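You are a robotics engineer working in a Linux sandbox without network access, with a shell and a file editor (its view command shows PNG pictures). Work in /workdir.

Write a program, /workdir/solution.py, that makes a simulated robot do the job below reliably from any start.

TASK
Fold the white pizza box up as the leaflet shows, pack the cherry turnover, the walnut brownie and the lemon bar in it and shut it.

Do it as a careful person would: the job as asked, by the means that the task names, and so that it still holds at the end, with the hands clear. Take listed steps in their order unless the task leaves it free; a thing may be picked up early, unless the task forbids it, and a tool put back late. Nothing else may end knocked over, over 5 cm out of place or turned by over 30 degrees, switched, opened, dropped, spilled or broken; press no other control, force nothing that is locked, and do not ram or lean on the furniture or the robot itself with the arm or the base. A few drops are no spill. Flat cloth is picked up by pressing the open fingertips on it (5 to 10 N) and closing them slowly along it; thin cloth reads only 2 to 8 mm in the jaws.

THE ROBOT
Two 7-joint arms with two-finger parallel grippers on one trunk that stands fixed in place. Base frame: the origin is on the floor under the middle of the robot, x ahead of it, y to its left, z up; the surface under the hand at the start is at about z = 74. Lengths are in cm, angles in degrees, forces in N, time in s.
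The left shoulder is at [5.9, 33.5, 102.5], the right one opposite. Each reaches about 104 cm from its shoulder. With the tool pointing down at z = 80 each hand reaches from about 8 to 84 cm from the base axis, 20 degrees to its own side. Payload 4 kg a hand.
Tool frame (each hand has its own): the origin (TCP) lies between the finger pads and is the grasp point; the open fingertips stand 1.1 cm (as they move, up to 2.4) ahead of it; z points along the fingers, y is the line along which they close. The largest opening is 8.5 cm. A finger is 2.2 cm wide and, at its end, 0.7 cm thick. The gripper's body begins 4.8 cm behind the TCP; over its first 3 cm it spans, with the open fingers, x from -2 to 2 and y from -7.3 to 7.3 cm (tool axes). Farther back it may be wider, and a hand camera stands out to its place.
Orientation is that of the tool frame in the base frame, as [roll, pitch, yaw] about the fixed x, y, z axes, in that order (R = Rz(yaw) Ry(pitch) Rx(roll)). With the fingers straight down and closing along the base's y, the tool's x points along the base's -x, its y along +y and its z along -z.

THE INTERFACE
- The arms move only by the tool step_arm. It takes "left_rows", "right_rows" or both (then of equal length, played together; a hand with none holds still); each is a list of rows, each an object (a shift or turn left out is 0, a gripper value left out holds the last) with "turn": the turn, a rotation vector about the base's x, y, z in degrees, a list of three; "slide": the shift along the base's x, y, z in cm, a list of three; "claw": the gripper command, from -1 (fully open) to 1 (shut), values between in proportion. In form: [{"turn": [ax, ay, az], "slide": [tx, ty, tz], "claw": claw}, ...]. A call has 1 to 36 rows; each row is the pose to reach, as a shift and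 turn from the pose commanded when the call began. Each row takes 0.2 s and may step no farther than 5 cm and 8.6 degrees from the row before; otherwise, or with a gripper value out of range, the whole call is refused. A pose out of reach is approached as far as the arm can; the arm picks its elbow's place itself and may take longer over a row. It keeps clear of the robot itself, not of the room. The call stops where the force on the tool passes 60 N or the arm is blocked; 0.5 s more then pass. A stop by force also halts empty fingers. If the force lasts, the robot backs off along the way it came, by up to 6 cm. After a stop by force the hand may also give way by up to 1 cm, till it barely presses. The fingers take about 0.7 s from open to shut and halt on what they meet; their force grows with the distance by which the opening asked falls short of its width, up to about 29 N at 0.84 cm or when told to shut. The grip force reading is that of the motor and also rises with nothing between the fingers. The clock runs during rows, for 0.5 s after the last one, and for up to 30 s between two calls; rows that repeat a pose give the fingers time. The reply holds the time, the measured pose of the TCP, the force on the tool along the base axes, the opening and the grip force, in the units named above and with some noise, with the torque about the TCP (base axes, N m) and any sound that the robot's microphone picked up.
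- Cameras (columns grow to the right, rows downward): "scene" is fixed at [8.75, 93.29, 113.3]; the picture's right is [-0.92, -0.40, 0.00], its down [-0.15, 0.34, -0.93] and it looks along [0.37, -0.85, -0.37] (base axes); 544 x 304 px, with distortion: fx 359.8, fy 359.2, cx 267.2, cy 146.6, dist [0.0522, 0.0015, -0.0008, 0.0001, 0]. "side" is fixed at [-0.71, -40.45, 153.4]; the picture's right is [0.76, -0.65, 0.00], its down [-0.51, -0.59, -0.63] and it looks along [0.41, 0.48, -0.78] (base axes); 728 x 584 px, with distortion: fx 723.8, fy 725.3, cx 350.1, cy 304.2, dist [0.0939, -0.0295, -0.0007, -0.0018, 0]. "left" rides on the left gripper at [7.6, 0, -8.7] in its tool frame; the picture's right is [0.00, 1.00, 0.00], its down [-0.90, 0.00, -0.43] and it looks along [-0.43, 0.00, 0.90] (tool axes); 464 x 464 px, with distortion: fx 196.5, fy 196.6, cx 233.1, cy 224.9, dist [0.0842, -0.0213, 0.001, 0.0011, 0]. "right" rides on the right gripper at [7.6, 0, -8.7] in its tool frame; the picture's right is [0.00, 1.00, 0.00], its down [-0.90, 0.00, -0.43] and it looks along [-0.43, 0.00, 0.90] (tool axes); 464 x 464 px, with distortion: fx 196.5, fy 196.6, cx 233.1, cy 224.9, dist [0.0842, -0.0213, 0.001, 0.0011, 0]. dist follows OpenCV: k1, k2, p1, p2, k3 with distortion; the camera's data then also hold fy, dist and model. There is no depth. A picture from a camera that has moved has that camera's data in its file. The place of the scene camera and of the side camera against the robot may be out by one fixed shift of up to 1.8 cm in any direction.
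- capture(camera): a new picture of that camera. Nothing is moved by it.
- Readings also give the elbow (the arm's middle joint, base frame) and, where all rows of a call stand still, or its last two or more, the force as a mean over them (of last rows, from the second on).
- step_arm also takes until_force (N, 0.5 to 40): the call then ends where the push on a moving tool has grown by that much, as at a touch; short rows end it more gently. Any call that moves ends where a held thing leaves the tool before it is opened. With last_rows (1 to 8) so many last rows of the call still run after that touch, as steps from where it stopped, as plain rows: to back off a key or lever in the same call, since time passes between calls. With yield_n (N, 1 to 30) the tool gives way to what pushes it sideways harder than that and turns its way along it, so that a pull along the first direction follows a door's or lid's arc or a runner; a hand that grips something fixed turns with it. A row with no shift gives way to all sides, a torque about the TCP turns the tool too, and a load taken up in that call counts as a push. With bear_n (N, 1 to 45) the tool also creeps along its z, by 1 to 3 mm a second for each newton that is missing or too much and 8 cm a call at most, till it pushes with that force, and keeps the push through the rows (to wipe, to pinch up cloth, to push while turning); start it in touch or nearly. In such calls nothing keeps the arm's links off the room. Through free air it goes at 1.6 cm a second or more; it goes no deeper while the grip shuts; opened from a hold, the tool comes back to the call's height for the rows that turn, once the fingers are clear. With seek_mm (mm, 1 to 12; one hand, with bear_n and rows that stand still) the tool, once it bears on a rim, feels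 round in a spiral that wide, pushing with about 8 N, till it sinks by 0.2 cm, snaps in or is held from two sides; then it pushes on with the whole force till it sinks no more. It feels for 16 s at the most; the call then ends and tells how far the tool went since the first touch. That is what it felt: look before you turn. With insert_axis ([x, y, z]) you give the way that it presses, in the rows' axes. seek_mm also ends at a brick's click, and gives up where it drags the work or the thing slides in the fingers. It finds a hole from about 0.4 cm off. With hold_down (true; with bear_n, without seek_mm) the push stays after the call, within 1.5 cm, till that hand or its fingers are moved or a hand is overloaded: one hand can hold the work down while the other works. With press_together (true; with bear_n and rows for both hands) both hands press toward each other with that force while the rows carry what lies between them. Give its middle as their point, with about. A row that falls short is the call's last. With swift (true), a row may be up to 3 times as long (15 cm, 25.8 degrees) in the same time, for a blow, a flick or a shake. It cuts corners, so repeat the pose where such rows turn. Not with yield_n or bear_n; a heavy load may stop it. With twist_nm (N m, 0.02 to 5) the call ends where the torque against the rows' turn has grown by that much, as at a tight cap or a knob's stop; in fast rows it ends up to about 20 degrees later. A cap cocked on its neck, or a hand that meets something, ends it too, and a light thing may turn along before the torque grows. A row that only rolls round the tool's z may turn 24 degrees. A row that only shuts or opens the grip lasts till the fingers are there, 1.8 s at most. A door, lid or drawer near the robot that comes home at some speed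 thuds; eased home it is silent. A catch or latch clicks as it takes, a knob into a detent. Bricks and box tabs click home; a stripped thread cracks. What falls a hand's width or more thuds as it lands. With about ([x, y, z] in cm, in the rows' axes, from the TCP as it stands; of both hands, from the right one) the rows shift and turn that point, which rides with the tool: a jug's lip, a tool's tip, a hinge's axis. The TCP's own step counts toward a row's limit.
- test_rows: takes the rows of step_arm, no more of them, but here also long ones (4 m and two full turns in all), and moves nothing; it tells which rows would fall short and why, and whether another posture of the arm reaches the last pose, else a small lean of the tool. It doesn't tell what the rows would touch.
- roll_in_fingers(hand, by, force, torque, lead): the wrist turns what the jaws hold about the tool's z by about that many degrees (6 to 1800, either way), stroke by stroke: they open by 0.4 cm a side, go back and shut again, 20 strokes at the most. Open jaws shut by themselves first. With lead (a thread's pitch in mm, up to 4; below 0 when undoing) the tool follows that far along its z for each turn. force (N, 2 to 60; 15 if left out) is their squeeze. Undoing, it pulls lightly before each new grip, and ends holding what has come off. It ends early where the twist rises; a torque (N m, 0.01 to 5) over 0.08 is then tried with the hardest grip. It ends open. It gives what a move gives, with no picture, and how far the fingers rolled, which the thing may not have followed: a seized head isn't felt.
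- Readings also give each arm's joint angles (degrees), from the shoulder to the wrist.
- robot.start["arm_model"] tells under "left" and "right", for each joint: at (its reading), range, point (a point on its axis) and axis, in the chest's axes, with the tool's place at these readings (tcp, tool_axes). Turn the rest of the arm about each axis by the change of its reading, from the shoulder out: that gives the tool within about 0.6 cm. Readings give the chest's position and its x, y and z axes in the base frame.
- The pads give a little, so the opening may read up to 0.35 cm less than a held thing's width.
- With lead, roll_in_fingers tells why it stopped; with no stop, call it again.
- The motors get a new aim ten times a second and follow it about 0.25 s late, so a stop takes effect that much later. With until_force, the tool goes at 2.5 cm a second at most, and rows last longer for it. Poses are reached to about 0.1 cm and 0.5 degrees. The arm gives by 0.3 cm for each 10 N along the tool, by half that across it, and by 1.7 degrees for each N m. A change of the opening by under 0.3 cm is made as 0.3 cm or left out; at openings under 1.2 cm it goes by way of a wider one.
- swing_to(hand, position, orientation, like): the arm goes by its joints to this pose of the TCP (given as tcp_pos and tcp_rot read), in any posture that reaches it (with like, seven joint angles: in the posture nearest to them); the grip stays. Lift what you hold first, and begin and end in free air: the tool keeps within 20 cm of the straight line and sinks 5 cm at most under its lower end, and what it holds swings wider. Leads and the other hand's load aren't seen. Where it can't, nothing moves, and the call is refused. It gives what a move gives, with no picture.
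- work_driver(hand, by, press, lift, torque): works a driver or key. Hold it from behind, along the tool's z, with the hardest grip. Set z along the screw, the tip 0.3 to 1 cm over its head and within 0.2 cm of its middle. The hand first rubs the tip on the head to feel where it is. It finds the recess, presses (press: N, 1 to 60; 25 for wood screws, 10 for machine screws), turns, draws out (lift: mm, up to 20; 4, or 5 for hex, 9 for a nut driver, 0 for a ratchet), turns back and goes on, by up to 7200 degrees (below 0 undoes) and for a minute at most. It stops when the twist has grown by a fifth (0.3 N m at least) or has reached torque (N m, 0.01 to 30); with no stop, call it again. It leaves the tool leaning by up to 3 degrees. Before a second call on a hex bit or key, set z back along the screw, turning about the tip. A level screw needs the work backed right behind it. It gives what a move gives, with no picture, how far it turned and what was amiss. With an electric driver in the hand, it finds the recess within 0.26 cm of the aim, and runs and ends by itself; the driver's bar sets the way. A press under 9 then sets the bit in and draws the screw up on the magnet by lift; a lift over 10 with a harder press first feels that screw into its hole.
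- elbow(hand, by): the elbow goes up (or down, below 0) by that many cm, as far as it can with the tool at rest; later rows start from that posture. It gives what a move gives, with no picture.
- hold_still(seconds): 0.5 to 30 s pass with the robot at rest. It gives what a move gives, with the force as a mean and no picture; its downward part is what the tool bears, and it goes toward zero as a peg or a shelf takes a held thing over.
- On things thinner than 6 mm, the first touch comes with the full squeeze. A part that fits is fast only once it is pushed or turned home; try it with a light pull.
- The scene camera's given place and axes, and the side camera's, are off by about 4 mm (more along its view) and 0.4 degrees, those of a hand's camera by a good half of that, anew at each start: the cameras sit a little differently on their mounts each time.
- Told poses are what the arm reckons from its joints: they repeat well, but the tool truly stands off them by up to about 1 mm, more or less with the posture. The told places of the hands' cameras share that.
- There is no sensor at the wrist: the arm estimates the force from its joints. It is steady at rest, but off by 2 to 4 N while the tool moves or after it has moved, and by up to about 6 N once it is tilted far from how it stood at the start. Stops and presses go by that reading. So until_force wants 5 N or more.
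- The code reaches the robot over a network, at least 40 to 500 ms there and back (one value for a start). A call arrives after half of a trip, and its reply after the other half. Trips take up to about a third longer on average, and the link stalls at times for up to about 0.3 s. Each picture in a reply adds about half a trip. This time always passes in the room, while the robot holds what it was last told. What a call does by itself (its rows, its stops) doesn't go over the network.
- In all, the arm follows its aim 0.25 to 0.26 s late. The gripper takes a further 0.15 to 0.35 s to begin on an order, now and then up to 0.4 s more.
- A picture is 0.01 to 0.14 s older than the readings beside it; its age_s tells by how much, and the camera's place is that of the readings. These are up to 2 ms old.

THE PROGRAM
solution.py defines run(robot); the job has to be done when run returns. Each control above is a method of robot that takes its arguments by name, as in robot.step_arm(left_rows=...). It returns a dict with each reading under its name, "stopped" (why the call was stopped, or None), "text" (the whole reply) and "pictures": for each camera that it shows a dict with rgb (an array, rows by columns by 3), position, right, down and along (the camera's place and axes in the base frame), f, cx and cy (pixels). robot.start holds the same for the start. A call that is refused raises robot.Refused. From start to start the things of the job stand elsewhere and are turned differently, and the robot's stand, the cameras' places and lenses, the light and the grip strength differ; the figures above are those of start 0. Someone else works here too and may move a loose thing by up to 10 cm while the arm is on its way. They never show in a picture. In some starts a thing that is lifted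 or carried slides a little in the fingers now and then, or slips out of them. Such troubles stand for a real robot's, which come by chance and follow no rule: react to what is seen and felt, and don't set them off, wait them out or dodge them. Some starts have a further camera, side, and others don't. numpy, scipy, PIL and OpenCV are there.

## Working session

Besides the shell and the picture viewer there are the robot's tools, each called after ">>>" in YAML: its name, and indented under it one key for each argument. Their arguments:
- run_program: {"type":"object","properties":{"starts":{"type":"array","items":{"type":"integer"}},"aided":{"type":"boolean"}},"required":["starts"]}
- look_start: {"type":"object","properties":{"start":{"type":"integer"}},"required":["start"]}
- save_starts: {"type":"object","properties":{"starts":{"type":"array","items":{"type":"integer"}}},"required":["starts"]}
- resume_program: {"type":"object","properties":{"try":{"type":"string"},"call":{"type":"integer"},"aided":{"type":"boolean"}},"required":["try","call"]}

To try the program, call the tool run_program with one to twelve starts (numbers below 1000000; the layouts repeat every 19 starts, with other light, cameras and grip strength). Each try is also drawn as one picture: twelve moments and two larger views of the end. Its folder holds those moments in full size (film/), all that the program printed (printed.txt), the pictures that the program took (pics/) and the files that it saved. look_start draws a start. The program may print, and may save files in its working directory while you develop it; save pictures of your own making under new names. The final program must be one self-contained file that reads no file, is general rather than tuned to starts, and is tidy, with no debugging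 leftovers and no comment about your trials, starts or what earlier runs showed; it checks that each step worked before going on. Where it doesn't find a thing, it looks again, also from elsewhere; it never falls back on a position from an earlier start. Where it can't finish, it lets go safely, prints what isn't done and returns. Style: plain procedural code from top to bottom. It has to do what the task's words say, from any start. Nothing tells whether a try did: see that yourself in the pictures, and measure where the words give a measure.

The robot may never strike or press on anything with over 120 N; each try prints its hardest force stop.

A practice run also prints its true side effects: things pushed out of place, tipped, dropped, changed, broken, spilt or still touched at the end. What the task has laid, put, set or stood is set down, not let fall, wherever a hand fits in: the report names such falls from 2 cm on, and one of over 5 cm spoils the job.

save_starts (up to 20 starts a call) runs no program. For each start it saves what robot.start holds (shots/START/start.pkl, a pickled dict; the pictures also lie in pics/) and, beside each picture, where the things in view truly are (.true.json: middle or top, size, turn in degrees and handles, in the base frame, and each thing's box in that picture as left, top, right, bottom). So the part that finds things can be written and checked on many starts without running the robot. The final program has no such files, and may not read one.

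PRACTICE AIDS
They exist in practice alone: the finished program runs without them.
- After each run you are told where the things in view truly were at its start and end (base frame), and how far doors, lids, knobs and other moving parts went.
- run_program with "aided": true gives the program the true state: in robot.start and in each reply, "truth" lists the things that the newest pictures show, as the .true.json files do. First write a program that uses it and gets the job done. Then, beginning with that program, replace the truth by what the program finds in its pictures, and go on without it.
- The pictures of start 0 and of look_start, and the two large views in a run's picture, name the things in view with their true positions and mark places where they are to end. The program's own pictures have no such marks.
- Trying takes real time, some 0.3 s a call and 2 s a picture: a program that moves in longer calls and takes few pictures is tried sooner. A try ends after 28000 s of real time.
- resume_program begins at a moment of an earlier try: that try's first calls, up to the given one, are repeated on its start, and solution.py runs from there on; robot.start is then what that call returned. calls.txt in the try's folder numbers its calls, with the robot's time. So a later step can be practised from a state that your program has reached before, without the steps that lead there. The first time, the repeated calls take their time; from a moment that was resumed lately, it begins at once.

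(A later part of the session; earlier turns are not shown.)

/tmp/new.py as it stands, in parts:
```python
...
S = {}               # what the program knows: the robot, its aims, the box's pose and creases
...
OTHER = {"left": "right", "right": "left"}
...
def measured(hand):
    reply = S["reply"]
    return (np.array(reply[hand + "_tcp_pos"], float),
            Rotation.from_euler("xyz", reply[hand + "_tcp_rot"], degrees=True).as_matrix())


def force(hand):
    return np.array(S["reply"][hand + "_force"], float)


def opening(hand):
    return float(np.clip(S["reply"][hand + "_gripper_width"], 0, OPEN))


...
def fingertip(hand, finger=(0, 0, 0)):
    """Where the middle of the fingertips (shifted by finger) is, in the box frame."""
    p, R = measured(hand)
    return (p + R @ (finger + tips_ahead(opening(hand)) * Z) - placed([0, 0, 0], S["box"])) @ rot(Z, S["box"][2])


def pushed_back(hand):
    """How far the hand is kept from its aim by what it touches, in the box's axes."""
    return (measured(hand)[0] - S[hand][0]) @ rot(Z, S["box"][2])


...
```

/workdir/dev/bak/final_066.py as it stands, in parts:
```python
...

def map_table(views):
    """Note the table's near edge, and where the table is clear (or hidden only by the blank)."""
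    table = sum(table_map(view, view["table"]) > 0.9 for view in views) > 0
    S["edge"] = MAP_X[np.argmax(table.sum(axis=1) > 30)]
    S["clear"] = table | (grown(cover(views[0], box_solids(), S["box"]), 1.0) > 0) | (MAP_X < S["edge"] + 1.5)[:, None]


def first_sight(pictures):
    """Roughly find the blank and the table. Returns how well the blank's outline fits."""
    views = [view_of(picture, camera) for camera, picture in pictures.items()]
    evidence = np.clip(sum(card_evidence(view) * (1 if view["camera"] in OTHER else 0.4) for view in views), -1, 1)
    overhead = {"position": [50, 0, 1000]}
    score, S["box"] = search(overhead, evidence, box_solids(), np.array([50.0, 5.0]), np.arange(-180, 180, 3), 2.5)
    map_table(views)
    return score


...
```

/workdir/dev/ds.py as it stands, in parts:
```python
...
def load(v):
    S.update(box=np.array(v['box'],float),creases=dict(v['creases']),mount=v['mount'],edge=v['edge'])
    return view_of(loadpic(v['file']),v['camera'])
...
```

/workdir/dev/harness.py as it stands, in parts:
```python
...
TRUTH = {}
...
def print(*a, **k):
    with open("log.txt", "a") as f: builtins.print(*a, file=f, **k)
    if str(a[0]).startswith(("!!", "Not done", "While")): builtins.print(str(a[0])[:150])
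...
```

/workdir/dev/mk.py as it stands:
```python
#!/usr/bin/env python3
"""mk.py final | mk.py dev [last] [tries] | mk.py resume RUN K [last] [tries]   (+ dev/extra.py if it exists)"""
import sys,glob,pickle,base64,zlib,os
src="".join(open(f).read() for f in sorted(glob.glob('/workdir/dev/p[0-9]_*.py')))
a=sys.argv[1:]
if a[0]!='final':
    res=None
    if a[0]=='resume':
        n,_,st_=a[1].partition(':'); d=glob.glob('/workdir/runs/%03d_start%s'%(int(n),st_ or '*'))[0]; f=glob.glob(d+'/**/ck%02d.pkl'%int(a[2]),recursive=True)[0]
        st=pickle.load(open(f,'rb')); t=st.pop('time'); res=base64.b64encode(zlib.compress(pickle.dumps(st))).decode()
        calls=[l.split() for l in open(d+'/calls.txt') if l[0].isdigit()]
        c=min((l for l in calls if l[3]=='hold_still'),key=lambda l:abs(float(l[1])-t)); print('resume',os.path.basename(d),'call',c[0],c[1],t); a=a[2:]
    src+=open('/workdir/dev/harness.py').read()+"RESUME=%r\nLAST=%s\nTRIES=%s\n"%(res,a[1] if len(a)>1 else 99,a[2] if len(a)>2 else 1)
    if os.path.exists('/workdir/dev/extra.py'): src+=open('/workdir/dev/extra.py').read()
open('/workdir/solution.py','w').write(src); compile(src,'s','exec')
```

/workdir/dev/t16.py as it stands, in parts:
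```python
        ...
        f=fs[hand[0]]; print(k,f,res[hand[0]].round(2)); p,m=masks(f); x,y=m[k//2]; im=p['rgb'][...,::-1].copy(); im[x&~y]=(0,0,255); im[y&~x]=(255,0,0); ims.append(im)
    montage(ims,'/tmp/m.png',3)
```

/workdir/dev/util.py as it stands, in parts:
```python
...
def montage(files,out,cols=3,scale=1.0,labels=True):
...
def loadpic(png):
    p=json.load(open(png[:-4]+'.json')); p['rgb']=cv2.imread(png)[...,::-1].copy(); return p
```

>>> run_program:
  starts: [254,253,239]
  aided: true

```text
start 254: the program ran to its end; ended at 826 s after 309 calls; force stops 0; side effects: none; picture: runs/067_start254/film.png
truly, at the start (base frame, cm): white pizza box middle [58.0, 19.6, 74.1], turned 17.0 degrees; cherry turnover middle [51.0, -17.2, 75.0], turned 29.0 degrees; white pizza box inside top [57.9, 19.8, 74.3], turned 17.0 degrees; walnut brownie middle [68.2, -24.4, 74.9], turned 85.0 degrees; lemon bar middle [58.8, -7.1, 75.0], turned 150.0 degrees; white pizza box left back ear middle [43.4, 27.7, 74.1], turned to 0.0 degrees (shut 90.0, open 0.0); white pizza box left side middle [46.9, 16.2, 74.1], turned to 0.0 degrees (shut 90.0, open 0.0); white pizza box back wall middle [54.4, 31.2, 74.1], turned to -0.0 degrees (shut 90.0, open 0.0); white pizza box left lid wing middle [40.8, 39.4, 74.1], turned to 0.0 degrees (shut 90.0, open 0.0); white pizza box lid middle [51.0, 42.2, 74.1], turned to 0.0 degrees (shut 90.0, open 0.0); white pizza box left front ear middle [50.5, 4.5, 74.1], turned to -0.0 degrees (shut 90.0, open 0.0); white pizza box right back ear middle [65.5, 34.5, 74.1], turned to 0.0 degrees (shut 90.0, open 0.0); white pizza box right side middle [69.0, 23.0, 74.1], turned to 0.0 degrees (shut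 90.0, open 0.0); white pizza box front wall middle [61.5, 8.1, 74.1], turned to -0.0 degrees (shut 90.0, open 0.0); white pizza box wall top middle [62.3, 5.5, 74.1], turned to -0.0 degrees (shut 90.0, open 0.0); white pizza box right lid wing middle [61.0, 45.6, 74.1], turned to 0.0 degrees (shut 90.0, open 0.0)
truly, at the end (base frame, cm): white pizza box middle [48.7, 8.8, 74.2], turned 0.0 degrees; cherry turnover middle [51.0, -17.2, 75.0], turned 29.0 degrees; white pizza box inside top [48.7, 9.0, 74.3], turned 0.0 degrees; lemon bar middle [58.8, -7.1, 75.0], turned 150.0 degrees; white pizza box lid middle [48.8, 32.5, 74.1], turned to 0.0 degrees (shut 90.0, open 0.0); white pizza box right lid wing middle [57.6, 32.8, 76.0], turned to 86.0 degrees (shut 90.0, open 0.0); white pizza box left lid wing middle [40.0, 32.8, 76.0], turned to 87.7 degrees (shut 90.0, open 0.0); white pizza box back wall middle [48.8, 20.9, 74.2], turned to -0.0 degrees (shut 90.0, open 0.0); white pizza box lid flap middle [48.8, 43.6, 74.2], turned to 0.2 degrees (shut 90.0, open 0.0); white pizza box right back ear middle [55.2, 17.9, 76.6], turned to 94.7 degrees (shut 90.0, open 0.0); white pizza box left back ear middle [42.3, 18.0, 76.6], turned to 93.9 degrees (shut 90.0, open 0.0); white pizza box right side middle [57.9, 8.8, 76.6], turned to 89.5 degrees (shut 90.0, open 0.0); white pizza box left side middle [39.6, 8.8, 76.6], turned to 89.5 degrees (shut 90.0, open 0.0); white pizza box inner wall middle [48.7, -0.1, 76.6], turned to 87.0 degrees (shut 90.0, open 0.0); white pizza box wall top middle [48.7, -0.5, 78.9], turned to 92.2 degrees (shut 90.0, open 0.0); box leaflet middle [87.2, 9.7, 87.3], turned -88.0 degrees
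truly, parts that move: white pizza box left back ear turns from 90 (shut) to 0 (open) degrees: 0 at the start, -35.3 to 158.2 on the way, 93.9 at the end; white pizza box left side turns from 90 (shut) to 0 (open) degrees: 0 at the start, 0 to 148.3 on the way, 89.5 at the end; white pizza box back wall turns from 90 (shut) to 0 (open) degrees: -0 at the start, -1 to 0.4 on the way, -0 at the end; white pizza box left lid wing turns from 90 (shut) to 0 (open) degrees: 0 at the start, 0 to 146.7 on the way, 87.7 at the end; white pizza box lid turns from 90 (shut) to 0 (open) degrees: 0 at the start, -0.4 to 0.1 on the way, 0 at the end; white pizza box left front ear turns from 90 (shut) to 0 (open) degrees: -0 at the start, -35.3 to 138 on the way, 89.6 at the end; white pizza box right back ear turns from 90 (shut) to 0 (open) degrees: 0 at the start, -48.5 to 159 on the way, 94.7 at the end; white pizza box right side turns from 90 (shut) to 0 (open) degrees: 0 at the start, 0 to 151.7 on the way, 89.5 at the end

start 253: the program ran to its end; ended at 766 s after 309 calls; force stops 0; side effects: none; picture: runs/067_start253/film.png
truly, at the start (base frame, cm): white pizza box middle [47.7, 16.9, 74.1], turned -14.0 degrees; cherry turnover middle [43.2, -26.3, 75.0], turned -92.0 degrees; white pizza box inside top [47.7, 17.0, 74.3], turned -14.0 degrees; walnut brownie middle [42.9, -16.8, 74.9], turned 158.0 degrees; lemon bar middle [63.7, -9.9, 75.0], turned -116.0 degrees; white pizza box back wall middle [50.5, 28.6, 74.1], turned to -0.0 degrees (shut 90.0, open 0.0); white pizza box right side middle [58.9, 14.1, 74.1], turned to 0.0 degrees (shut 90.0, open 0.0); white pizza box right back ear middle [61.7, 25.8, 74.1], turned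 to 0.0 degrees (shut 90.0, open 0.0); white pizza box left side middle [36.4, 19.6, 74.1], turned to 0.0 degrees (shut 90.0, open 0.0); white pizza box front wall middle [44.8, 5.1, 74.1], turned to -0.0 degrees (shut 90.0, open 0.0); white pizza box left back ear middle [39.3, 31.3, 74.1], turned to 0.0 degrees (shut 90.0, open 0.0); white pizza box right front ear middle [55.9, 2.2, 74.1], turned to -0.0 degrees (shut 90.0, open 0.0); white pizza box wall top middle [44.1, 2.5, 74.1], turned to -0.0 degrees (shut 90.0, open 0.0); white pizza box lid middle [53.3, 39.8, 74.1], turned to 0.0 degrees (shut 90.0, open 0.0); white pizza box left front ear middle [33.5, 7.7, 74.1], turned to -0.0 degrees (shut 90.0, open 0.0); white pizza box inner wall middle [43.5, -0.1, 74.1], turned to 0.0 degrees (shut 90.0, open 0.0)
truly, at the end (base frame, cm): white pizza box middle [47.1, 8.0, 74.2], turned 0.0 degrees; cherry turnover middle [43.2, -26.3, 75.0], turned -92.0 degrees; white pizza box inside top [47.1, 8.1, 74.3], turned 0.0 degrees; walnut brownie middle [42.9, -16.8, 74.9], turned 158.0 degrees; lemon bar middle [63.7, -9.9, 75.0], turned -116.0 degrees; white pizza box lid middle [47.1, 31.6, 74.1], turned to 0.0 degrees (shut 90.0, open 0.0); white pizza box right lid wing middle [56.0, 31.9, 76.0], turned to 86.5 degrees (shut 90.0, open 0.0); white pizza box left lid wing middle [38.4, 31.9, 76.0], turned to 87.9 degrees (shut 90.0, open 0.0); white pizza box lid flap middle [47.1, 42.7, 74.2], turned to 0.2 degrees (shut 90.0, open 0.0); white pizza box back wall middle [47.1, 20.0, 74.1], turned to -0.0 degrees (shut 90.0, open 0.0); white pizza box right back ear middle [53.6, 17.1, 76.6], turned to 94.2 degrees (shut 90.0, open 0.0); white pizza box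 left back ear middle [40.7, 17.1, 76.6], turned to 93.7 degrees (shut 90.0, open 0.0); white pizza box right side middle [56.3, 8.0, 76.6], turned to 89.5 degrees (shut 90.0, open 0.0); white pizza box left side middle [38.0, 8.0, 76.6], turned to 89.8 degrees (shut 90.0, open 0.0); white pizza box inner wall middle [47.1, -1.0, 76.6], turned to 87.1 degrees (shut 90.0, open 0.0); white pizza box wall top middle [47.1, -1.4, 78.9], turned to 92.0 degrees (shut 90.0, open 0.0)
truly, parts that move: white pizza box back wall turns from 90 (shut) to 0 (open) degrees: -0 at the start, -1.2 to 0.3 on the way, -0 at the end; white pizza box right side turns from 90 (shut) to 0 (open) degrees: 0 at the start, 0 to 147.3 on the way, 89.5 at the end; white pizza box right back ear turns from 90 (shut) to 0 (open) degrees: 0 at the start, -30.8 to 159 on the way, 94.2 at the end; white pizza box left side turns from 90 (shut) to 0 (open) degrees: 0 at the start, 0 to 148 on the way, 89.8 at the end; white pizza box front wall turns from 90 (shut) to 0 (open) degrees: -0 at the start, -0 to 91.3 on the way, 89.4 at the end; white pizza box left back ear turns from 90 (shut) to 0 (open) degrees: 0 at the start, -34 to 157.8 on the way, 93.7 at the end; white pizza box right front ear turns from 90 (shut) to 0 (open) degrees: -0 at the start, -30.9 to 137.3 on the way, 89.6 at the end; white pizza box wall top turns from 90 (shut) to 0 (open) degrees: -0 at the start, -0 to 93.7 on the way, 92 at the end

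start 239: the program ran to its end; ended at 840 s after 349 calls; force stops 0; side effects: none; picture: runs/067_start239/film.png
truly, at the start (base frame, cm): white pizza box middle [42.0, 21.1, 74.1], turned 12.0 degrees; cherry turnover middle [41.9, -18.9, 75.0], turned 76.0 degrees; white pizza box inside top [42.0, 21.3, 74.3], turned 12.0 degrees; walnut brownie middle [57.5, -11.7, 74.9], turned -32.0 degrees; lemon bar middle [56.5, -0.6, 75.0], turned -59.0 degrees; white pizza box right back ear middle [50.9, 35.2, 74.1], turned to 0.0 degrees (shut 90.0, open 0.0); white pizza box right side middle [53.3, 23.4, 74.1], turned to 0.0 degrees (shut 90.0, open 0.0); box leaflet middle [75.9, 21.8, 87.3], turned -84.0 degrees; white pizza box back wall middle [39.6, 32.9, 74.1], turned to -0.0 degrees (shut 90.0, open 0.0); white pizza box right lid wing middle [47.6, 46.7, 74.1], turned to 0.0 degrees (shut 90.0, open 0.0); white pizza box right front ear middle [55.8, 11.4, 74.1], turned to -0.0 degrees (shut 90.0, open 0.0); white pizza box lid middle [37.3, 44.2, 74.1], turned to 0.0 degrees (shut 90.0, open 0.0); white pizza box front wall middle [44.4, 9.3, 74.1], turned to -0.0 degrees (shut 90.0, open 0.0); white pizza box inner wall middle [45.5, 3.9, 74.1], turned to 0.0 degrees (shut 90.0, open 0.0); white pizza box wall top middle [45.0, 6.6, 74.1], turned to -0.0 degrees (shut 90.0, open 0.0); white pizza box left back ear middle [28.3, 30.5, 74.1], turned to 0.0 degrees (shut 90.0, open 0.0)
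truly, at the end (base frame, cm): white pizza box middle [46.4, 15.8, 74.1], turned 0.0 degrees; cherry turnover middle [41.9, -18.9, 75.0], turned 76.0 degrees; white pizza box inside top [46.4, 16.0, 74.3], turned 0.0 degrees; walnut brownie middle [57.5, -11.7, 74.9], turned -32.0 degrees; lemon bar middle [56.6, -1.3, 75.0], turned -52.0 degrees; white pizza box lid middle [46.4, 39.5, 74.1], turned to 0.0 degrees (shut 90.0, open 0.0); white pizza box right lid wing middle [55.2, 39.8, 76.0], turned to 87.1 degrees (shut 90.0, open 0.0); white pizza box left lid wing middle [37.6, 39.8, 76.0], turned to 87.1 degrees (shut 90.0, open 0.0); white pizza box lid flap middle [46.4, 50.6, 74.2], turned to 0.3 degrees (shut 90.0, open 0.0); white pizza box back wall middle [46.4, 27.9, 74.1], turned to -0.0 degrees (shut 90.0, open 0.0); white pizza box right back ear middle [52.8, 24.9, 76.6], turned to 95.4 degrees (shut 90.0, open 0.0); white pizza box left back ear middle [39.9, 24.9, 76.6], turned to 95.5 degrees (shut 90.0, open 0.0); white pizza box right side middle [55.5, 15.8, 76.6], turned to 89.8 degrees (shut 90.0, open 0.0); white pizza box left side middle [37.2, 15.9, 76.6], turned to 89.9 degrees (shut 90.0, open 0.0); box leaflet middle [75.9, 21.8, 87.3], turned -84.0 degrees; white pizza box inner wall middle [46.3, 6.9, 76.5], turned to 84.5 degrees (shut 90.0, open 0.0)
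truly, parts that move: white pizza box right back ear turns from 90 (shut) to 0 (open) degrees: 0 at the start, -46.3 to 160.3 on the way, 95.4 at the end; white pizza box right side turns from 90 (shut) to 0 (open) degrees: 0 at the start, 0 to 151 on the way, 89.8 at the end; white pizza box back wall turns from 90 (shut) to 0 (open) degrees: -0 at the start, -1.7 to 0.3 on the way, -0 at the end; white pizza box right lid wing turns from 90 (shut) to 0 (open) degrees: 0 at the start, 0 to 145.8 on the way, 87.1 at the end; white pizza box right front ear turns from 90 (shut) to 0 (open) degrees: -0 at the start, -46.4 to 140.4 on the way, 89.6 at the end; white pizza box lid turns from 90 (shut) to 0 (open) degrees: 0 at the start, -0.7 to 0.1 on the way, 0 at the end; white pizza box front wall turns from 90 (shut) to 0 (open) degrees: -0 at the start, -0 to 90.8 on the way, 89.4 at the end; white pizza box inner wall turns from 90 (shut) to 0 (open) degrees: 0 at the start, 0 to 108.7 on the way, 84.5 at the end
```

```bash
cd /workdir && cp dev/bak/final_066.py solution.py; for s in 254 253 239; do echo "#### $s"; f=$(find runs/067_start$s -name log.txt); grep -n "calibrated" $f | cut -c1-220; sed -n '/== 7/,$p' $f | cut -c1-170 | sed 's/IW=.*RLW/RLW/' ; done
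```

```text
#### 254
8:   calibrated err [-0.02  0.11  0.05] edge 34.0 {'left': array([-0.03,  0.15, -0.04, -0.09,  0.06,  0.01]), 'right': array([ 0.13,  0.41,  0.31, -0.23, -0.  ,  0.21])}
== 7 folding the far wing t=576.6
   place [49.  9.  0.] edge 36.5
   look r t=589 [48.69 21.14 -0.68] err [-0.11 -0.06 -0.68] moved 0.2 114/1.00 FW=89 IW=87 LBE=94 LFE=90 LS=90 RBE=95 RFE=90 RS=90 WT=92
   look r t=605 [49.    8.98 -0.11] err [-0.   -0.02 -0.11] moved 0.1 100/0.89 FW=89 IW=87 LBE=94 LFE=90 LS=90 RBE=95 RFE=90 RS=90 WT=92
   look r t=618 [49.09  9.    0.  ] err [ 0.09 -0.    0.  ] moved 0.1 92/0.96 IW=87 LBE=94 LS=90 RBE=95 RS=90 WT=92
   press r [ 1.7 -0.1 28.2] [0.68 0.72 2.83] [-2.52 24.5   0.3 ]
   look l t=638 [49.2   9.01  0.64] err [0.2  0.01 0.64] moved 0.2 81/0.95 IW=87 LBE=94 LFE=90 LS=90 RBE=95 RS=90
      1st (-0.08 0.06) 2nd (0.46 0.21) back 0.47 up 0.23 [6.7 0.9 2. ] IW=87 LBE=94 LFE=90 LS=90 RBE=95 RS=90 [49.0, 32.6, 74.1]
      1st (-0.28 0.39) 2nd (0.25 0.18) back 0.54 up 0.16 [ 9.1  0.1 -1. ] RLW=5 RS=90 [48.8, 32.6, 74.1]
      1st (-0.31 0.54) 2nd (0.26 0.02) back 0.52 up 0.12 [ 8.3  0.4 -2. ] RLW=7 RS=90 [48.8, 32.6, 74.1]
      1st (0.18 0.62) 2nd (-0.33 0.04) back 0.52 up 0.10 [ 8.9  1.7 -2.5] RLW=8 RS=90 [48.8, 32.6, 74.1]
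      1st (-1.04 2.02) 2nd (-1.08 2.01) back 0.64 up 0.28 [11.3  1.2 -0.1] RLW=35 RS=90 [48.7, 32.6, 74.1]
   lift [ 1.   35.97 -0.05  0.93] held 0.64
== 8 folding the near wing t=703.4
   place None edge 36.5
   look r t=720 [48.67  9.   -0.04] err [-0.13  0.1  -0.53] moved 0.7 97/0.93 RLW=86 RS=90 WT=92
   press r [ 1.7  1.9 24.8] [0.61 0.84 2.81] [ 2.46 24.45  0.24]
   look l t=740 [48.57  8.99  0.06] err [-0.13  0.09 -0.18] moved 0.1 59/0.92 RLW=86 RS=90 WT=92
      1st (-0.21 -0.15) 2nd (0.36 0.02) back 0.35 up 0.03 [-6.2  1.1 -0.4] RLW=86 RS=90 WT=92 [48.6, 32.5, 74.1]
      1st (-0.27 -0.02) 2nd (0.21 -0.18) back 0.64 up -0.20 [-12.6   1.3  -1.9] RLW=86 RS=90 WT=92 [48.6, 32.5, 74.1]
      1st (-0.40 0.70) 2nd (0.10 0.16) back 0.51 up -0.12 [-9.2 -0.6 -4.3] RLW=86 RS=90 WT=92 [48.7, 32.5, 74.1]
      1st (0.07 0.65) 2nd (-0.45 0.01) back 0.53 up -0.14 [-10.4   0.6  -2.2] RLW=86 RS=90 WT=92 [48.8, 32.5, 74.1]
      1st (-1.16 1.94) 2nd (-1.19 1.91) back 0.65 up -0.04 [-12.5   2.3  -0.4] RLW=86 RS=90 WT=92 [48.8, 32.5, 74.1]
   lift [ 1.   35.97  0.18  1.05] held 0.65
   peek t=825 [48.7, 8.8, 74.2] 0.0 RLW=86 RS=90 WT=92 []
#### 253
8:   calibrated err [-0.   -0.01  0.59] edge 25.0 {'left': array([-0.14, -0.06,  0.23, -0.21,  0.14, -0.29]), 'right': array([ 0.  , -0.03,  0.08, -0.14,  0.08, -0.45])}
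== 7 folding the far wing t=540.8
   place None edge 26.5
   look r t=549 [45.77 11.09  0.86] err [0.27 0.19 0.37] moved 0.4 94/0.93 IW=87 LBE=94 LS=90 RBE=94 RS=90 WT=92
   press r [ 0.6  2.  29. ] [0.53 0.81 2.84] [-2.54 24.42  0.4 ]
   look l t=567 [45.78 10.84  1.46] err [ 0.28 -0.06  0.74] moved 0.4 87/0.94 IW=87 LBE=94 LS=90 RBE=94 RS=90
      1st (0.01 0.04) 2nd (0.53 0.20) back 0.53 up 0.23 [9.7 0.9 2.8] IW=87 LBE=94 LS=90 RBE=94 RS=90 [45.2, 34.5, 74.1]
      1st (-0.23 0.38) 2nd (0.22 0.12) back 0.48 up 0.14 [9.8 2.6 1.1] RLW=5 RS=90 [45.1, 34.5, 74.1]
      1st (-0.27 0.60) 2nd (0.23 0.04) back 0.47 up 0.15 [6.3 1.9 1.3] RLW=8 RS=90 [45.1, 34.5, 74.1]
      1st (0.23 0.68) 2nd (-0.31 0.04) back 0.50 up 0.17 [6.6 2.1 1.9] RLW=6 RS=90 [45.1, 34.5, 74.1]
      1st (-0.89 1.98) 2nd (-0.98 1.89) back 0.69 up 0.27 [11.8 -0.2  3.1] RLW=30 RS=90 [44.9, 34.5, 74.1]
   lift [ 1.   35.97 -0.11  0.87] held 0.69
== 8 folding the near wing t=628.7
   place [47.  8.  0.] edge 26.5
   look r t=641 [45.3  10.81  1.33] err [0.1  0.01 0.33] moved 0.5 99/1.00 FW=89 IW=87 LBE=94 LFE=90 LS=90 RBE=94 RFE=90 RS=90 WT=92
   look r t=655 [46.99  8.07  0.51] err [-0.01 -0.03  0.51] moved 0.3 123/1.00 FW=89 IW=87 LBE=94 LFE=90 LS=90 RBE=94 RFE=90 RS=90 WT=92
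   look r t=667 [47.24  8.17  0.82] err [0.24 0.07 0.58] moved 0.3 111/0.94 RLW=87 RS=90 WT=92
   press r [ 0.5  4.5 26.5] [0.65 0.81 2.81] [ 2.46 24.44  0.3 ]
   look l t=685 [46.98  8.34  0.2 ] err [-0.02  0.24 -0.04] moved 0.4 82/0.96 RLW=87 RS=90 WT=92
      1st (-0.10 -0.08) 2nd (0.46 0.02) back 0.45 up 0.07 [-7.5  0.5  6.2] RLW=86 RS=90 WT=92 [46.9, 31.8, 74.1]
      1st (-0.20 0.12) 2nd (0.30 -0.03) back 0.62 up -0.07 [-11.6   0.9   3.7] RLW=86 RS=90 WT=92 [46.9, 31.7, 74.1]
      1st (-0.28 0.60) 2nd (0.22 0.04) back 0.53 up -0.11 [-8.4  1.5 -1.1] RLW=86 RS=90 WT=92 [47.0, 31.7, 74.1]
      1st (0.24 0.65) 2nd (-0.31 0.03) back 0.58 up -0.11 [-11.1  -0.6   1.6] RLW=86 RS=90 WT=92 [47.0, 31.7, 74.1]
      1st (-0.97 1.75) 2nd (-1.02 1.67) back 0.72 up -0.22 [-12.7   0.3  -0.3] RLW=86 RS=90 WT=92 [47.2, 31.7, 74.1]
   lift [ 1.   35.97  0.15  0.95] held 0.72
   peek t=765 [47.1, 8.0, 74.2] 0.0 RLW=86 RS=90 WT=92 []
#### 239
8:   calibrated err [ 0.06 -0.04  0.37] edge 20.5 {'left': array([-0.09, -0.15,  0.05, -0.37, -0.  , -0.21]), 'right': array([ 0.07,  0.09, -0.02, -0.4 ,  0.24, -0.54])}
== 7 folding the far wing t=580.9
   place [41.  8.  0.] edge 21.5
   look r t=592 [44.92 28.33  0.06] err [-0.08  0.03  0.06] moved 0.1 115/1.00 FW=89 IW=84 LBE=96 LFE=90 LS=90 RBE=96 RFE=90 RS=90 WT=95
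   look r t=608 [41.    7.96 -0.15] err [-0.   -0.04 -0.15] moved 0.1 106/0.92 FW=89 IW=84 LBE=96 LFE=90 LS=90 RBE=96 RFE=90 RS=90 WT=95
   look r t=621 [41.23  7.96 -0.05] err [ 0.23 -0.04  0.19] moved 0.3 100/0.98 IW=84 LBE=96 LS=90 RBE=96 RS=90 WT=95
   press r [ 1.2 -1.2 27.5] [0.51 1.03 2.77] [-2.46 24.57  0.39]
   look l t=639 [41.27  7.98  0.4 ] err [ 0.27 -0.02  0.64] moved 0.2 84/0.95 IW=84 LBE=96 LS=90 RBE=96 RS=90
      1st (-0.09 -0.02) 2nd (0.49 0.14) back 0.47 up 0.16 [ 4.4 -0.9  0.6] IW=84 LBE=96 LS=90 RBE=96 RS=90 [41.1, 31.6, 74.1]
      1st (-0.21 0.20) 2nd (0.32 0.01) back 0.60 up -0.01 [ 9.8  0.5 -0.5] RLW=3 RS=90 [41.0, 31.6, 74.1]
      1st (-0.27 0.60) 2nd (0.25 0.02) back 0.53 up -0.04 [ 8.5 -0.4 -2.3] RLW=8 RS=90 [41.0, 31.6, 74.1]
      1st (0.20 0.70) 2nd (-0.29 0.04) back 0.55 up 0.00 [ 9.5 -1.9 -1.6] RLW=4 RS=90 [41.0, 31.6, 74.1]
      1st (-0.84 2.02) 2nd (-0.89 1.95) back 0.82 up 0.14 [13.3  1.1 -0.1] RLW=30 RS=90 [40.9, 31.6, 74.1]
   lift [ 1.   35.97  0.07  0.93] held 0.82
== 8 folding the near wing t=699.1
   place [46. 16.  0.] edge 21.5
   look r t=711 [40.87  7.96  0.16] err [-0.03 -0.04  0.16] moved 0.4 82/0.90 FW=89 IW=84 LBE=96 LFE=90 LS=90 RBE=95 RFE=90 RS=90 WT=95
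   look r t=725 [45.99 15.99 -0.03] err [-0.01 -0.11 -0.03] moved 0.0 89/0.86 FW=89 IW=84 LBE=96 LFE=90 LS=90 RBE=95 RFE=90 RS=90 WT=95
   look r t=739 [46.3  16.17 -0.05] err [0.3  0.07 0.19] moved 0.4 84/0.95 LBE=96 LS=90 RBE=95 RLW=87 RS=90 WT=95
   press r [-0.6 -1.6 22.5] [0.66 0.82 2.81] [ 2.49 24.61  0.42]
   look l t=757 [45.99 16.12 -0.14] err [-0.01  0.02  0.1 ] moved 0.3 80/0.98 RLW=87 RS=90
      1st (-0.14 -0.17) 2nd (0.46 -0.01) back 0.43 up 0.01 [-7.8 -0.3  8.2] RLW=87 RS=90 [46.1, 39.7, 74.1]
   >> t=769 STOP stopped in row 6 (left hand): the held thing left the tool; the commanded pose is now the measured one L [0.4, -1.4, 2.1] R [-1.1, -4.3, 1.1]
      1st (-0.28 0.20) 2nd (0.34 -0.01) back 0.62 up -0.02 [-9.7 -0.1  2.2] RLW=87 RS=90 [46.2, 39.7, 74.1]
      1st (-0.32 0.55) 2nd (0.26 0.00) back 0.55 up -0.07 [-8.1 -2.   1.9] RLW=87 RS=90 [46.2, 39.7, 74.1]
      1st (0.17 0.67) 2nd (-0.26 0.03) back 0.60 up -0.07 [-10.4  -2.1   0.5] RLW=87 RS=90 [46.2, 39.7, 74.1]
      1st (-0.92 1.69) 2nd (-0.91 1.61) back 0.82 up -0.25 [-12.   -0.8  -1.7] RLW=87 RS=90 [46.5, 39.6, 74.1]
   lift [ 1.   35.97  0.12  0.97] held 0.82
   peek t=839 [46.4, 15.8, 74.1] 0.0 RLW=87 RS=90 []
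```

```bash
cd /workdir && sed -n 296,345p runs/066_start254/calls.txt | tr '\n' ';'; cat > dev/extra.py <<'EOF'
_go = go
def go(hand, way, **k):
    r = _go(hand, way, **k)
    f = sys._getframe(1)
    if f.f_code.co_name == "lift_edge" and "finger" in f.f_locals:
        L = f.f_locals; edge = L["crease"] + L["length"] * L["out"]
        def rel(first):
            d = fingertip(hand, L["finger"](first)) - edge; return "(%.2f %.2f)" % (d @ L["out"], d[2])
        print("      1st", rel(True), "2nd", rel(False), "back %.2f up %.2f" % (pushed_back(hand) @ L["out"], pushed_back(hand)[2]), force(hand), "w %.2f" % opening(hand))
    return r
_wait = wait
def wait(s):
    _wait(s)
    if not TRUTH.get("init"):
        TRUTH["init"] = 1
        for h in OTHER: S[h] = measured(h)
        S["box"] = np.array([48.7, 11.8, 0.0]); S["holder"] = None
EOF
python3 dev/mk.py resume 67:254 8 8 1
```

```text
296 798.8 s step_arm;297 800.1 s hold_still;298 800.5 s capture;299 802.7 s step_arm;300 805.5 s step_arm;301 807.1 s step_arm;302 809.0 s step_arm;303 811.4 s step_arm;304 814.1 s step_arm;305 815.1 s step_arm;306 816.7 s step_arm;307 818.1 s hold_still;308 818.4 s capture;309 822.4 s step_arm;310 823.7 s hold_still;311 824.0 s capture;312 826.3 s step_arm;313 829.1 s step_arm;314 830.8 s step_arm;315 832.6 s step_arm;316 835.1 s step_arm;317 837.7 s step_arm;318 844.0 s step_arm;319 869.8 s hold_still;320 873.3 s step_arm;321 875.1 s step_arm;322 876.5 s hold_still;323 876.8 s capture;324 879.6 s step_arm;325 881.2 s step_arm;326 883.4 s step_arm;327 885.4 s step_arm;328 887.4 s step_arm;329 890.8 s step_arm;330 895.6 s step_arm;331 897.1 s step_arm;332 901.5 s step_arm;333 902.9 s hold_still;334 903.2 s capture;335 908.1 s step_arm;336 909.1 s step_arm;337 910.6 s step_arm;338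 912.2 s step_arm;339 913.6 s step_arm;340 914.7 s step_arm;341 917.5 s step_arm;342 918.8 s hold_still;343 919.1 s capture;344 923.1 s step_arm;345 924.5 s hold_still;resume 067_start254 call 272 703.4 703.4
```

>>> resume_program:
  try: "066_start254"
  call: 300
  aided: true

```text
start 254: the program ran to its end; ended at 917 s after 35 calls; force stops 0; side effects: none; picture: runs/068_start254/film.png
truly, at the start (base frame, cm): white pizza box middle [58.0, 19.6, 74.1], turned 17.0 degrees; cherry turnover middle [51.0, -17.2, 75.0], turned 29.0 degrees; white pizza box inside top [57.9, 19.8, 74.3], turned 17.0 degrees; walnut brownie middle [68.2, -24.4, 74.9], turned 85.0 degrees; lemon bar middle [58.8, -7.1, 75.0], turned 150.0 degrees; white pizza box left back ear middle [43.4, 27.7, 74.1], turned to 0.0 degrees (shut 90.0, open 0.0); white pizza box left side middle [46.9, 16.2, 74.1], turned to 0.0 degrees (shut 90.0, open 0.0); white pizza box back wall middle [54.4, 31.2, 74.1], turned to -0.0 degrees (shut 90.0, open 0.0); white pizza box left lid wing middle [40.8, 39.4, 74.1], turned to 0.0 degrees (shut 90.0, open 0.0); white pizza box lid middle [51.0, 42.2, 74.1], turned to 0.0 degrees (shut 90.0, open 0.0); white pizza box left front ear middle [50.5, 4.5, 74.1], turned to -0.0 degrees (shut 90.0, open 0.0); white pizza box right back ear middle [65.5, 34.5, 74.1], turned to 0.0 degrees (shut 90.0, open 0.0); white pizza box right side middle [69.0, 23.0, 74.1], turned to 0.0 degrees (shut 90.0, open 0.0); white pizza box front wall middle [61.5, 8.1, 74.1], turned to -0.0 degrees (shut 90.0, open 0.0); white pizza box wall top middle [62.3, 5.5, 74.1], turned to -0.0 degrees (shut 90.0, open 0.0); white pizza box right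 lid wing middle [61.0, 45.6, 74.1], turned to 0.0 degrees (shut 90.0, open 0.0)
truly, at the end (base frame, cm): white pizza box middle [48.6, 8.3, 74.2], turned -1.0 degrees; cherry turnover middle [51.0, -17.2, 75.0], turned 29.0 degrees; white pizza box inside top [48.6, 8.5, 74.3], turned -1.0 degrees; lemon bar middle [58.8, -7.1, 75.0], turned 150.0 degrees; white pizza box lid middle [49.0, 31.9, 74.1], turned to 0.0 degrees (shut 90.0, open 0.0); white pizza box right lid wing middle [57.8, 32.1, 76.0], turned to 86.7 degrees (shut 90.0, open 0.0); white pizza box left lid wing middle [40.2, 32.4, 76.0], turned to 87.3 degrees (shut 90.0, open 0.0); white pizza box lid flap middle [49.2, 43.0, 74.2], turned to 0.2 degrees (shut 90.0, open 0.0); white pizza box back wall middle [48.8, 20.4, 74.2], turned to -0.0 degrees (shut 90.0, open 0.0); white pizza box right back ear middle [55.2, 17.3, 76.5], turned to 93.9 degrees (shut 90.0, open 0.0); white pizza box left back ear middle [42.3, 17.5, 76.6], turned to 94.6 degrees (shut 90.0, open 0.0); white pizza box right side middle [57.8, 8.1, 76.6], turned to 90.1 degrees (shut 90.0, open 0.0); white pizza box left side middle [39.5, 8.4, 76.6], turned to 89.7 degrees (shut 90.0, open 0.0); white pizza box inner wall middle [48.5, -0.7, 76.5], turned to 84.9 degrees (shut 90.0, open 0.0); white pizza box wall top middle [48.5, -1.1, 78.9], turned to 94.2 degrees (shut 90.0, open 0.0); box leaflet middle [87.2, 9.7, 87.3], turned -88.0 degrees
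truly, parts that move: white pizza box left back ear turns from 90 (shut) to 0 (open) degrees: 0 at the start, -27.9 to 159.3 on the way, 94.6 at the end; white pizza box left side turns from 90 (shut) to 0 (open) degrees: 0 at the start, 0 to 146.6 on the way, 89.7 at the end; white pizza box back wall turns from 90 (shut) to 0 (open) degrees: -0 at the start, -1.1 to 0.4 on the way, -0 at the end; white pizza box left lid wing turns from 90 (shut) to 0 (open) degrees: 0 at the start, 0 to 146 on the way, 87.3 at the end; white pizza box lid turns from 90 (shut) to 0 (open) degrees: 0 at the start, -0.4 to 0.1 on the way, 0 at the end; white pizza box left front ear turns from 90 (shut) to 0 (open) degrees: -0 at the start, -27.9 to 138.6 on the way, 89.6 at the end; white pizza box right back ear turns from 90 (shut) to 0 (open) degrees: 0 at the start, -49.4 to 158.7 on the way, 93.9 at the end; white pizza box right side turns from 90 (shut) to 0 (open) degrees: 0 at the start, 0 to 151.9 on the way, 90.1 at the end
```

```bash
cd /workdir && cp dev/bak/final_066.py solution.py; cut -c1-170 $(find runs/068_start254 -name log.txt); grep -n capture runs/066_start254/calls.txt | awk '{printf "%s@%s ", $1,$2}'; head -3 runs/066_start254/calls.txt; wc -l runs/066_start254/calls.txt; ls runs | tail -20
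```

```text
== 8 folding the near wing t=806.8
   place None edge 36.5
   look r t=813 [48.74  8.44 -0.83] err [ 0.24  0.04 -0.1 ] moved 3.4 22/0.34,22/0.34,73/0.92 IW=85 LBE=95 LS=90 RBE=94 RLW=87 RS=90 WT=94
   look r t=818 [48.42  8.46 -0.97] err [-0.08  0.06 -0.25] moved 0.4 93/0.94 IW=85 LBE=95 LS=90 RBE=94 RLW=87 RS=90 WT=94
   press r [ 1.1 -0.4 25.7] [0.56 0.84 2.82] [ 2.51 24.53  0.28]
   look l t=834 [48.32  8.43 -0.93] err [-0.18  0.13 -0.21] moved 0.1 63/0.91 IW=85 LBE=95 LS=90 RBE=94 RLW=87 RS=90 WT=94
      1st (-0.16 -0.20) 2nd (0.42 -0.04) back 0.41 up -0.03 [-7.3  0.6 -0.5] w 8.50
      1st (-0.17 -0.14) 2nd (0.32 -0.30) back 0.68 up -0.30 [-11.3  -0.1  -7.2] w 8.44
      1st (-0.40 0.65) 2nd (0.16 0.10) back 0.48 up -0.21 [-8.3  0.  -4.3] w 8.47
      1st (0.10 0.68) 2nd (-0.41 0.04) back 0.51 up -0.20 [-7.9 -0.3 -2.9] w 8.47
      1st (-1.05 1.87) 2nd (-1.05 1.81) back 0.71 up -0.21 [-10.8   0.6  -3.3] w 8.47
   lift [ 1.   35.97  0.27  0.99] held 0.71
   peek t=916 [48.6, 8.3, 74.2] -1.0 IW=85 LBE=95 LLW=87 LS=90 RBE=94 RLW=87 RS=90 WT=94 []
7:7@19.2 10:10@24.8 13:13@30.5 17:17@39.4 20:20@45.0 23:23@50.7 27:27@60.4 36:36@76.3 39:39@82.7 52:52@136.6 57:57@153.2 64:64@169.1 68:68@180.5 77:77@198.3 80:80@203.9 94:94@259.3 100:100@281.9 109:109@300.4 122:122@355.1 127:127@366.1 136:136@381.1 149:149@435.6 152:152@439.4 155:155@445.2 167:167@475.5 203:203@559.5 207:207@571.2 218:218@598.6 225:225@614.5 230:230@628.3 239:239@649.4 242:242@655.0 254:254@707.4 260:260@727.8 269:269@747.3 272:272@752.9 282:282@771.0 285:285@776.6 295:295@794.8 298:298@800.5 308:308@818.4 311:311@824.0 323:323@876.8 334:334@903.2 343:343@919.1 346:346@924.8 356:356@944.0 359:359@949.6 369:369@967.7 372:372@973.3 382:382@991.2 385:385@996.8 397:397@1049.3 408:408@1075.5 417:417@1091.9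 420:420@1097.5 430:430@1115.8 433:433@1121.4 443:443@1139.3 446:446@1144.9 456:456@1162.9 459:459@1168.4 471:471@1221.0 482:482@1246.6 491:491@1262.5 494:494@1268.0 504:504@1286.3 507:507@1291.9 517:517@1310.1 520:520@1315.7 530:530@1333.6 533:533@1339.1 545:545@1391.5 556:556@1416.8 565:565@1432.6 568:568@1438.2 578:578@1456.7 581:581@1462.2 591:591@1480.1 594:594@1485.7 604:604@1503.7 607:607@1509.2 619:619@1562.0 625:625@1581.7 635:635@1604.1 638:638@1609.8 650:650@1661.4 655:655@1672.2 659:659@1678.4 666:666@1694.0 669:669@1699.7 672:672@1706.8 675:675@1711.5 687:687@1741.7 691:691@1746.4 694:694@1752.1 697:697@1758.0 700:700@1762.8 712:712@1792.8 716:716@1797.6 719:719@1803.4 722:722@1807.7 725:725@1812.3 737:737@1840.9 741:741@1848.1 744:744@1853.2 750:750@1869.7 762:762@1920.5 774:774@1961.0 792:792@2021.2 1 4.9 s swing_to
2 8.5 s swing_to
3 11.5 s step_arm
792 runs/066_start254/calls.txt
065_start243
065_start244
065_start245
065_start246
065_start247
066_start238
066_start248
066_start249
066_start250
066_start251
066_start252
066_start253
066_start254
066_start255
066_start256
066_start257
067_start239
067_start253
067_start254
068_start254
```

```bash
cd /workdir && cat > dev/t17.py <<'EOF'
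import sys,glob,json,re; sys.path.insert(0,'dev')
from util import *
np.set_printoptions(precision=2,suppress=True,linewidth=200)
G={}; exec(open(sys.argv[1]).read(),G); S=G['S']
d='runs/066_start254/pics/'
S.update(mount={},creases=dict.fromkeys(G['PANELS'],0),edge=0,options=({},))
def P(n):
    p=loadpic(d+n+'.png'); return p
def V(n): return G['view_of'](P(n),n.split('_')[1])
G['first_sight']({c:P('000_'+c) for c in ('left','right','scene','side')})
views=[]
for n in ('009_left','014_left','018_left','023_right','027_right','031_right'):
    v=V(n); S['box']=G['box_in'](v); views.append(v)
G['calibrate'](views); G['map_table'](views); print(S['box'],S['mount'],S['edge'])
ck=pickle.load(open(glob.glob('runs/067_start254/**/ck08.pkl',recursive=True)[0],'rb')); print(ck['mount'],ck['creases'],ck['edge'])
S['creases']=dict(ck['creases']); S['edge']=ck['edge']; S['box']=np.array([48.7,8.8,0.])
ims=[]
for n in '304_right 314_left 327_left 341_left 354_left 382_right 392_left 405_left 419_left 432_left 459_right 468_left 482_left 495_left 509_left 536_right 545_left 559_left 572_left 585_left 612_right 622_left 635_left 648_left 662_left'.split():
    v=V(n); r=G['box_in'](v); S['box']=r
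    e=G['placed']([[-12.82,20.4,0.14],[-12.82,29.6,0.14]],r); print(n,r,e[:,:2].ravel())
    if n in ('314_left','341_left','392_left','468_left','545_left','662_left'):
        m=n if 0 else '%03d_left'%(int(n[:3])+3); w=V(m); im=cv2.resize(w['rgb'][200:330,110:360,::-1].copy(),None,fx=3,fy=3,interpolation=cv2.INTER_CUBIC)
        for z in (0,0.28):
            q=G['pixels'](w,G['placed']([[-12.82,y,z] for y in np.arange(19,31,1.)],r))
            for a in q: cv2.circle(im,(int((a[0]-110+.5)*3),int((a[1]-200+.5)*3)),2,(0,0,255) if z else (255,0,0),-1)
        cv2.putText(im,m,(4,16),0,0.55,(0,0,255),2); ims.append(im)
montage(ims,'/tmp/m.png',2)
EOF
OMP_NUM_THREADS=1 python3 dev/t17.py dev/bak/final_066.py
```

```text
[57.98 19.72 16.99] {'left': array([-0.06,  0.18, -0.03, -0.07,  0.07,  0.07]), 'right': array([ 0.15,  0.4 ,  0.29, -0.22, -0.02,  0.24])} 36.5
{'left': array([-0.03,  0.15, -0.04, -0.09,  0.06,  0.01]), 'right': array([ 0.13,  0.41,  0.31, -0.23, -0.  ,  0.21])} {'floor': 0, 'front': 90, 'rim': 88, 'inner': 92, 'back': 0, 'lid': 0, 'flap': 0, 'near side': 88.8, 'near front ear': 84.67999999999999, 'near back ear': 95.69999999999999, 'near wing': 0, 'far side': 88.8, 'far front ear': 84.67999999999999, 'far back ear': 95.69999999999999, 'far wing': 87.6} 36.5
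304_right [48.66  8.96 -0.53] [36.03 29.48 36.12 38.68]
314_left [48.57  8.91 -1.02] [36.12 29.54 36.28 38.73]
327_left [48.74  8.87 -1.25] [36.37 29.55 36.57 38.74]
341_left [48.67  8.94 -1.7 ] [36.46 29.71 36.74 38.9 ]
354_left [48.67  8.87 -1.64] [36.44 29.63 36.7  38.83]
382_right [48.76  8.89 -1.28] [36.4  29.57 36.6  38.77]
392_left [48.6   8.87 -1.72] [36.4  29.64 36.67 38.84]
405_left [48.64  8.88 -1.88] [36.5  29.69 36.8  38.88]
419_left [48.65  8.85 -1.86] [36.5  29.66 36.8  38.85]
432_left [48.61  8.84 -1.9 ] [36.48 29.65 36.78 38.85]
459_right [48.72  8.84 -1.66] [36.5  29.6  36.77 38.8 ]
468_left [48.61  8.76 -1.9 ] [36.48 29.58 36.78 38.77]
482_left [48.59  8.79 -1.89] [36.45 29.6  36.75 38.8 ]
495_left [48.61  8.76 -1.89] [36.47 29.57 36.77 38.77]
509_left [48.57  8.74 -1.91] [36.44 29.55 36.74 38.75]
536_right [48.67  8.72 -1.59] [36.42 29.47 36.68 38.67]
545_left [48.55  8.74 -1.92] [36.42 29.56 36.73 38.75]
559_left [48.59  8.7  -1.88] [36.45 29.51 36.75 38.7 ]
572_left [48.58  8.69 -1.9 ] [36.44 29.51 36.74 38.7 ]
585_left [48.58  8.68 -1.93] [36.45 29.5  36.76 38.7 ]
612_right [48.67  8.74 -1.66] [36.45 29.5  36.72 38.7 ]
622_left [48.57  8.65 -1.89] [36.43 29.46 36.73 38.66]
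635_left [48.58  8.69 -1.91] [36.44 29.5  36.75 38.7 ]
648_left [48.58  8.68 -1.91] [36.45 29.5  36.75 38.69]
662_left [48.59  8.68 -1.93] [36.46 29.5  36.77 38.69]
```

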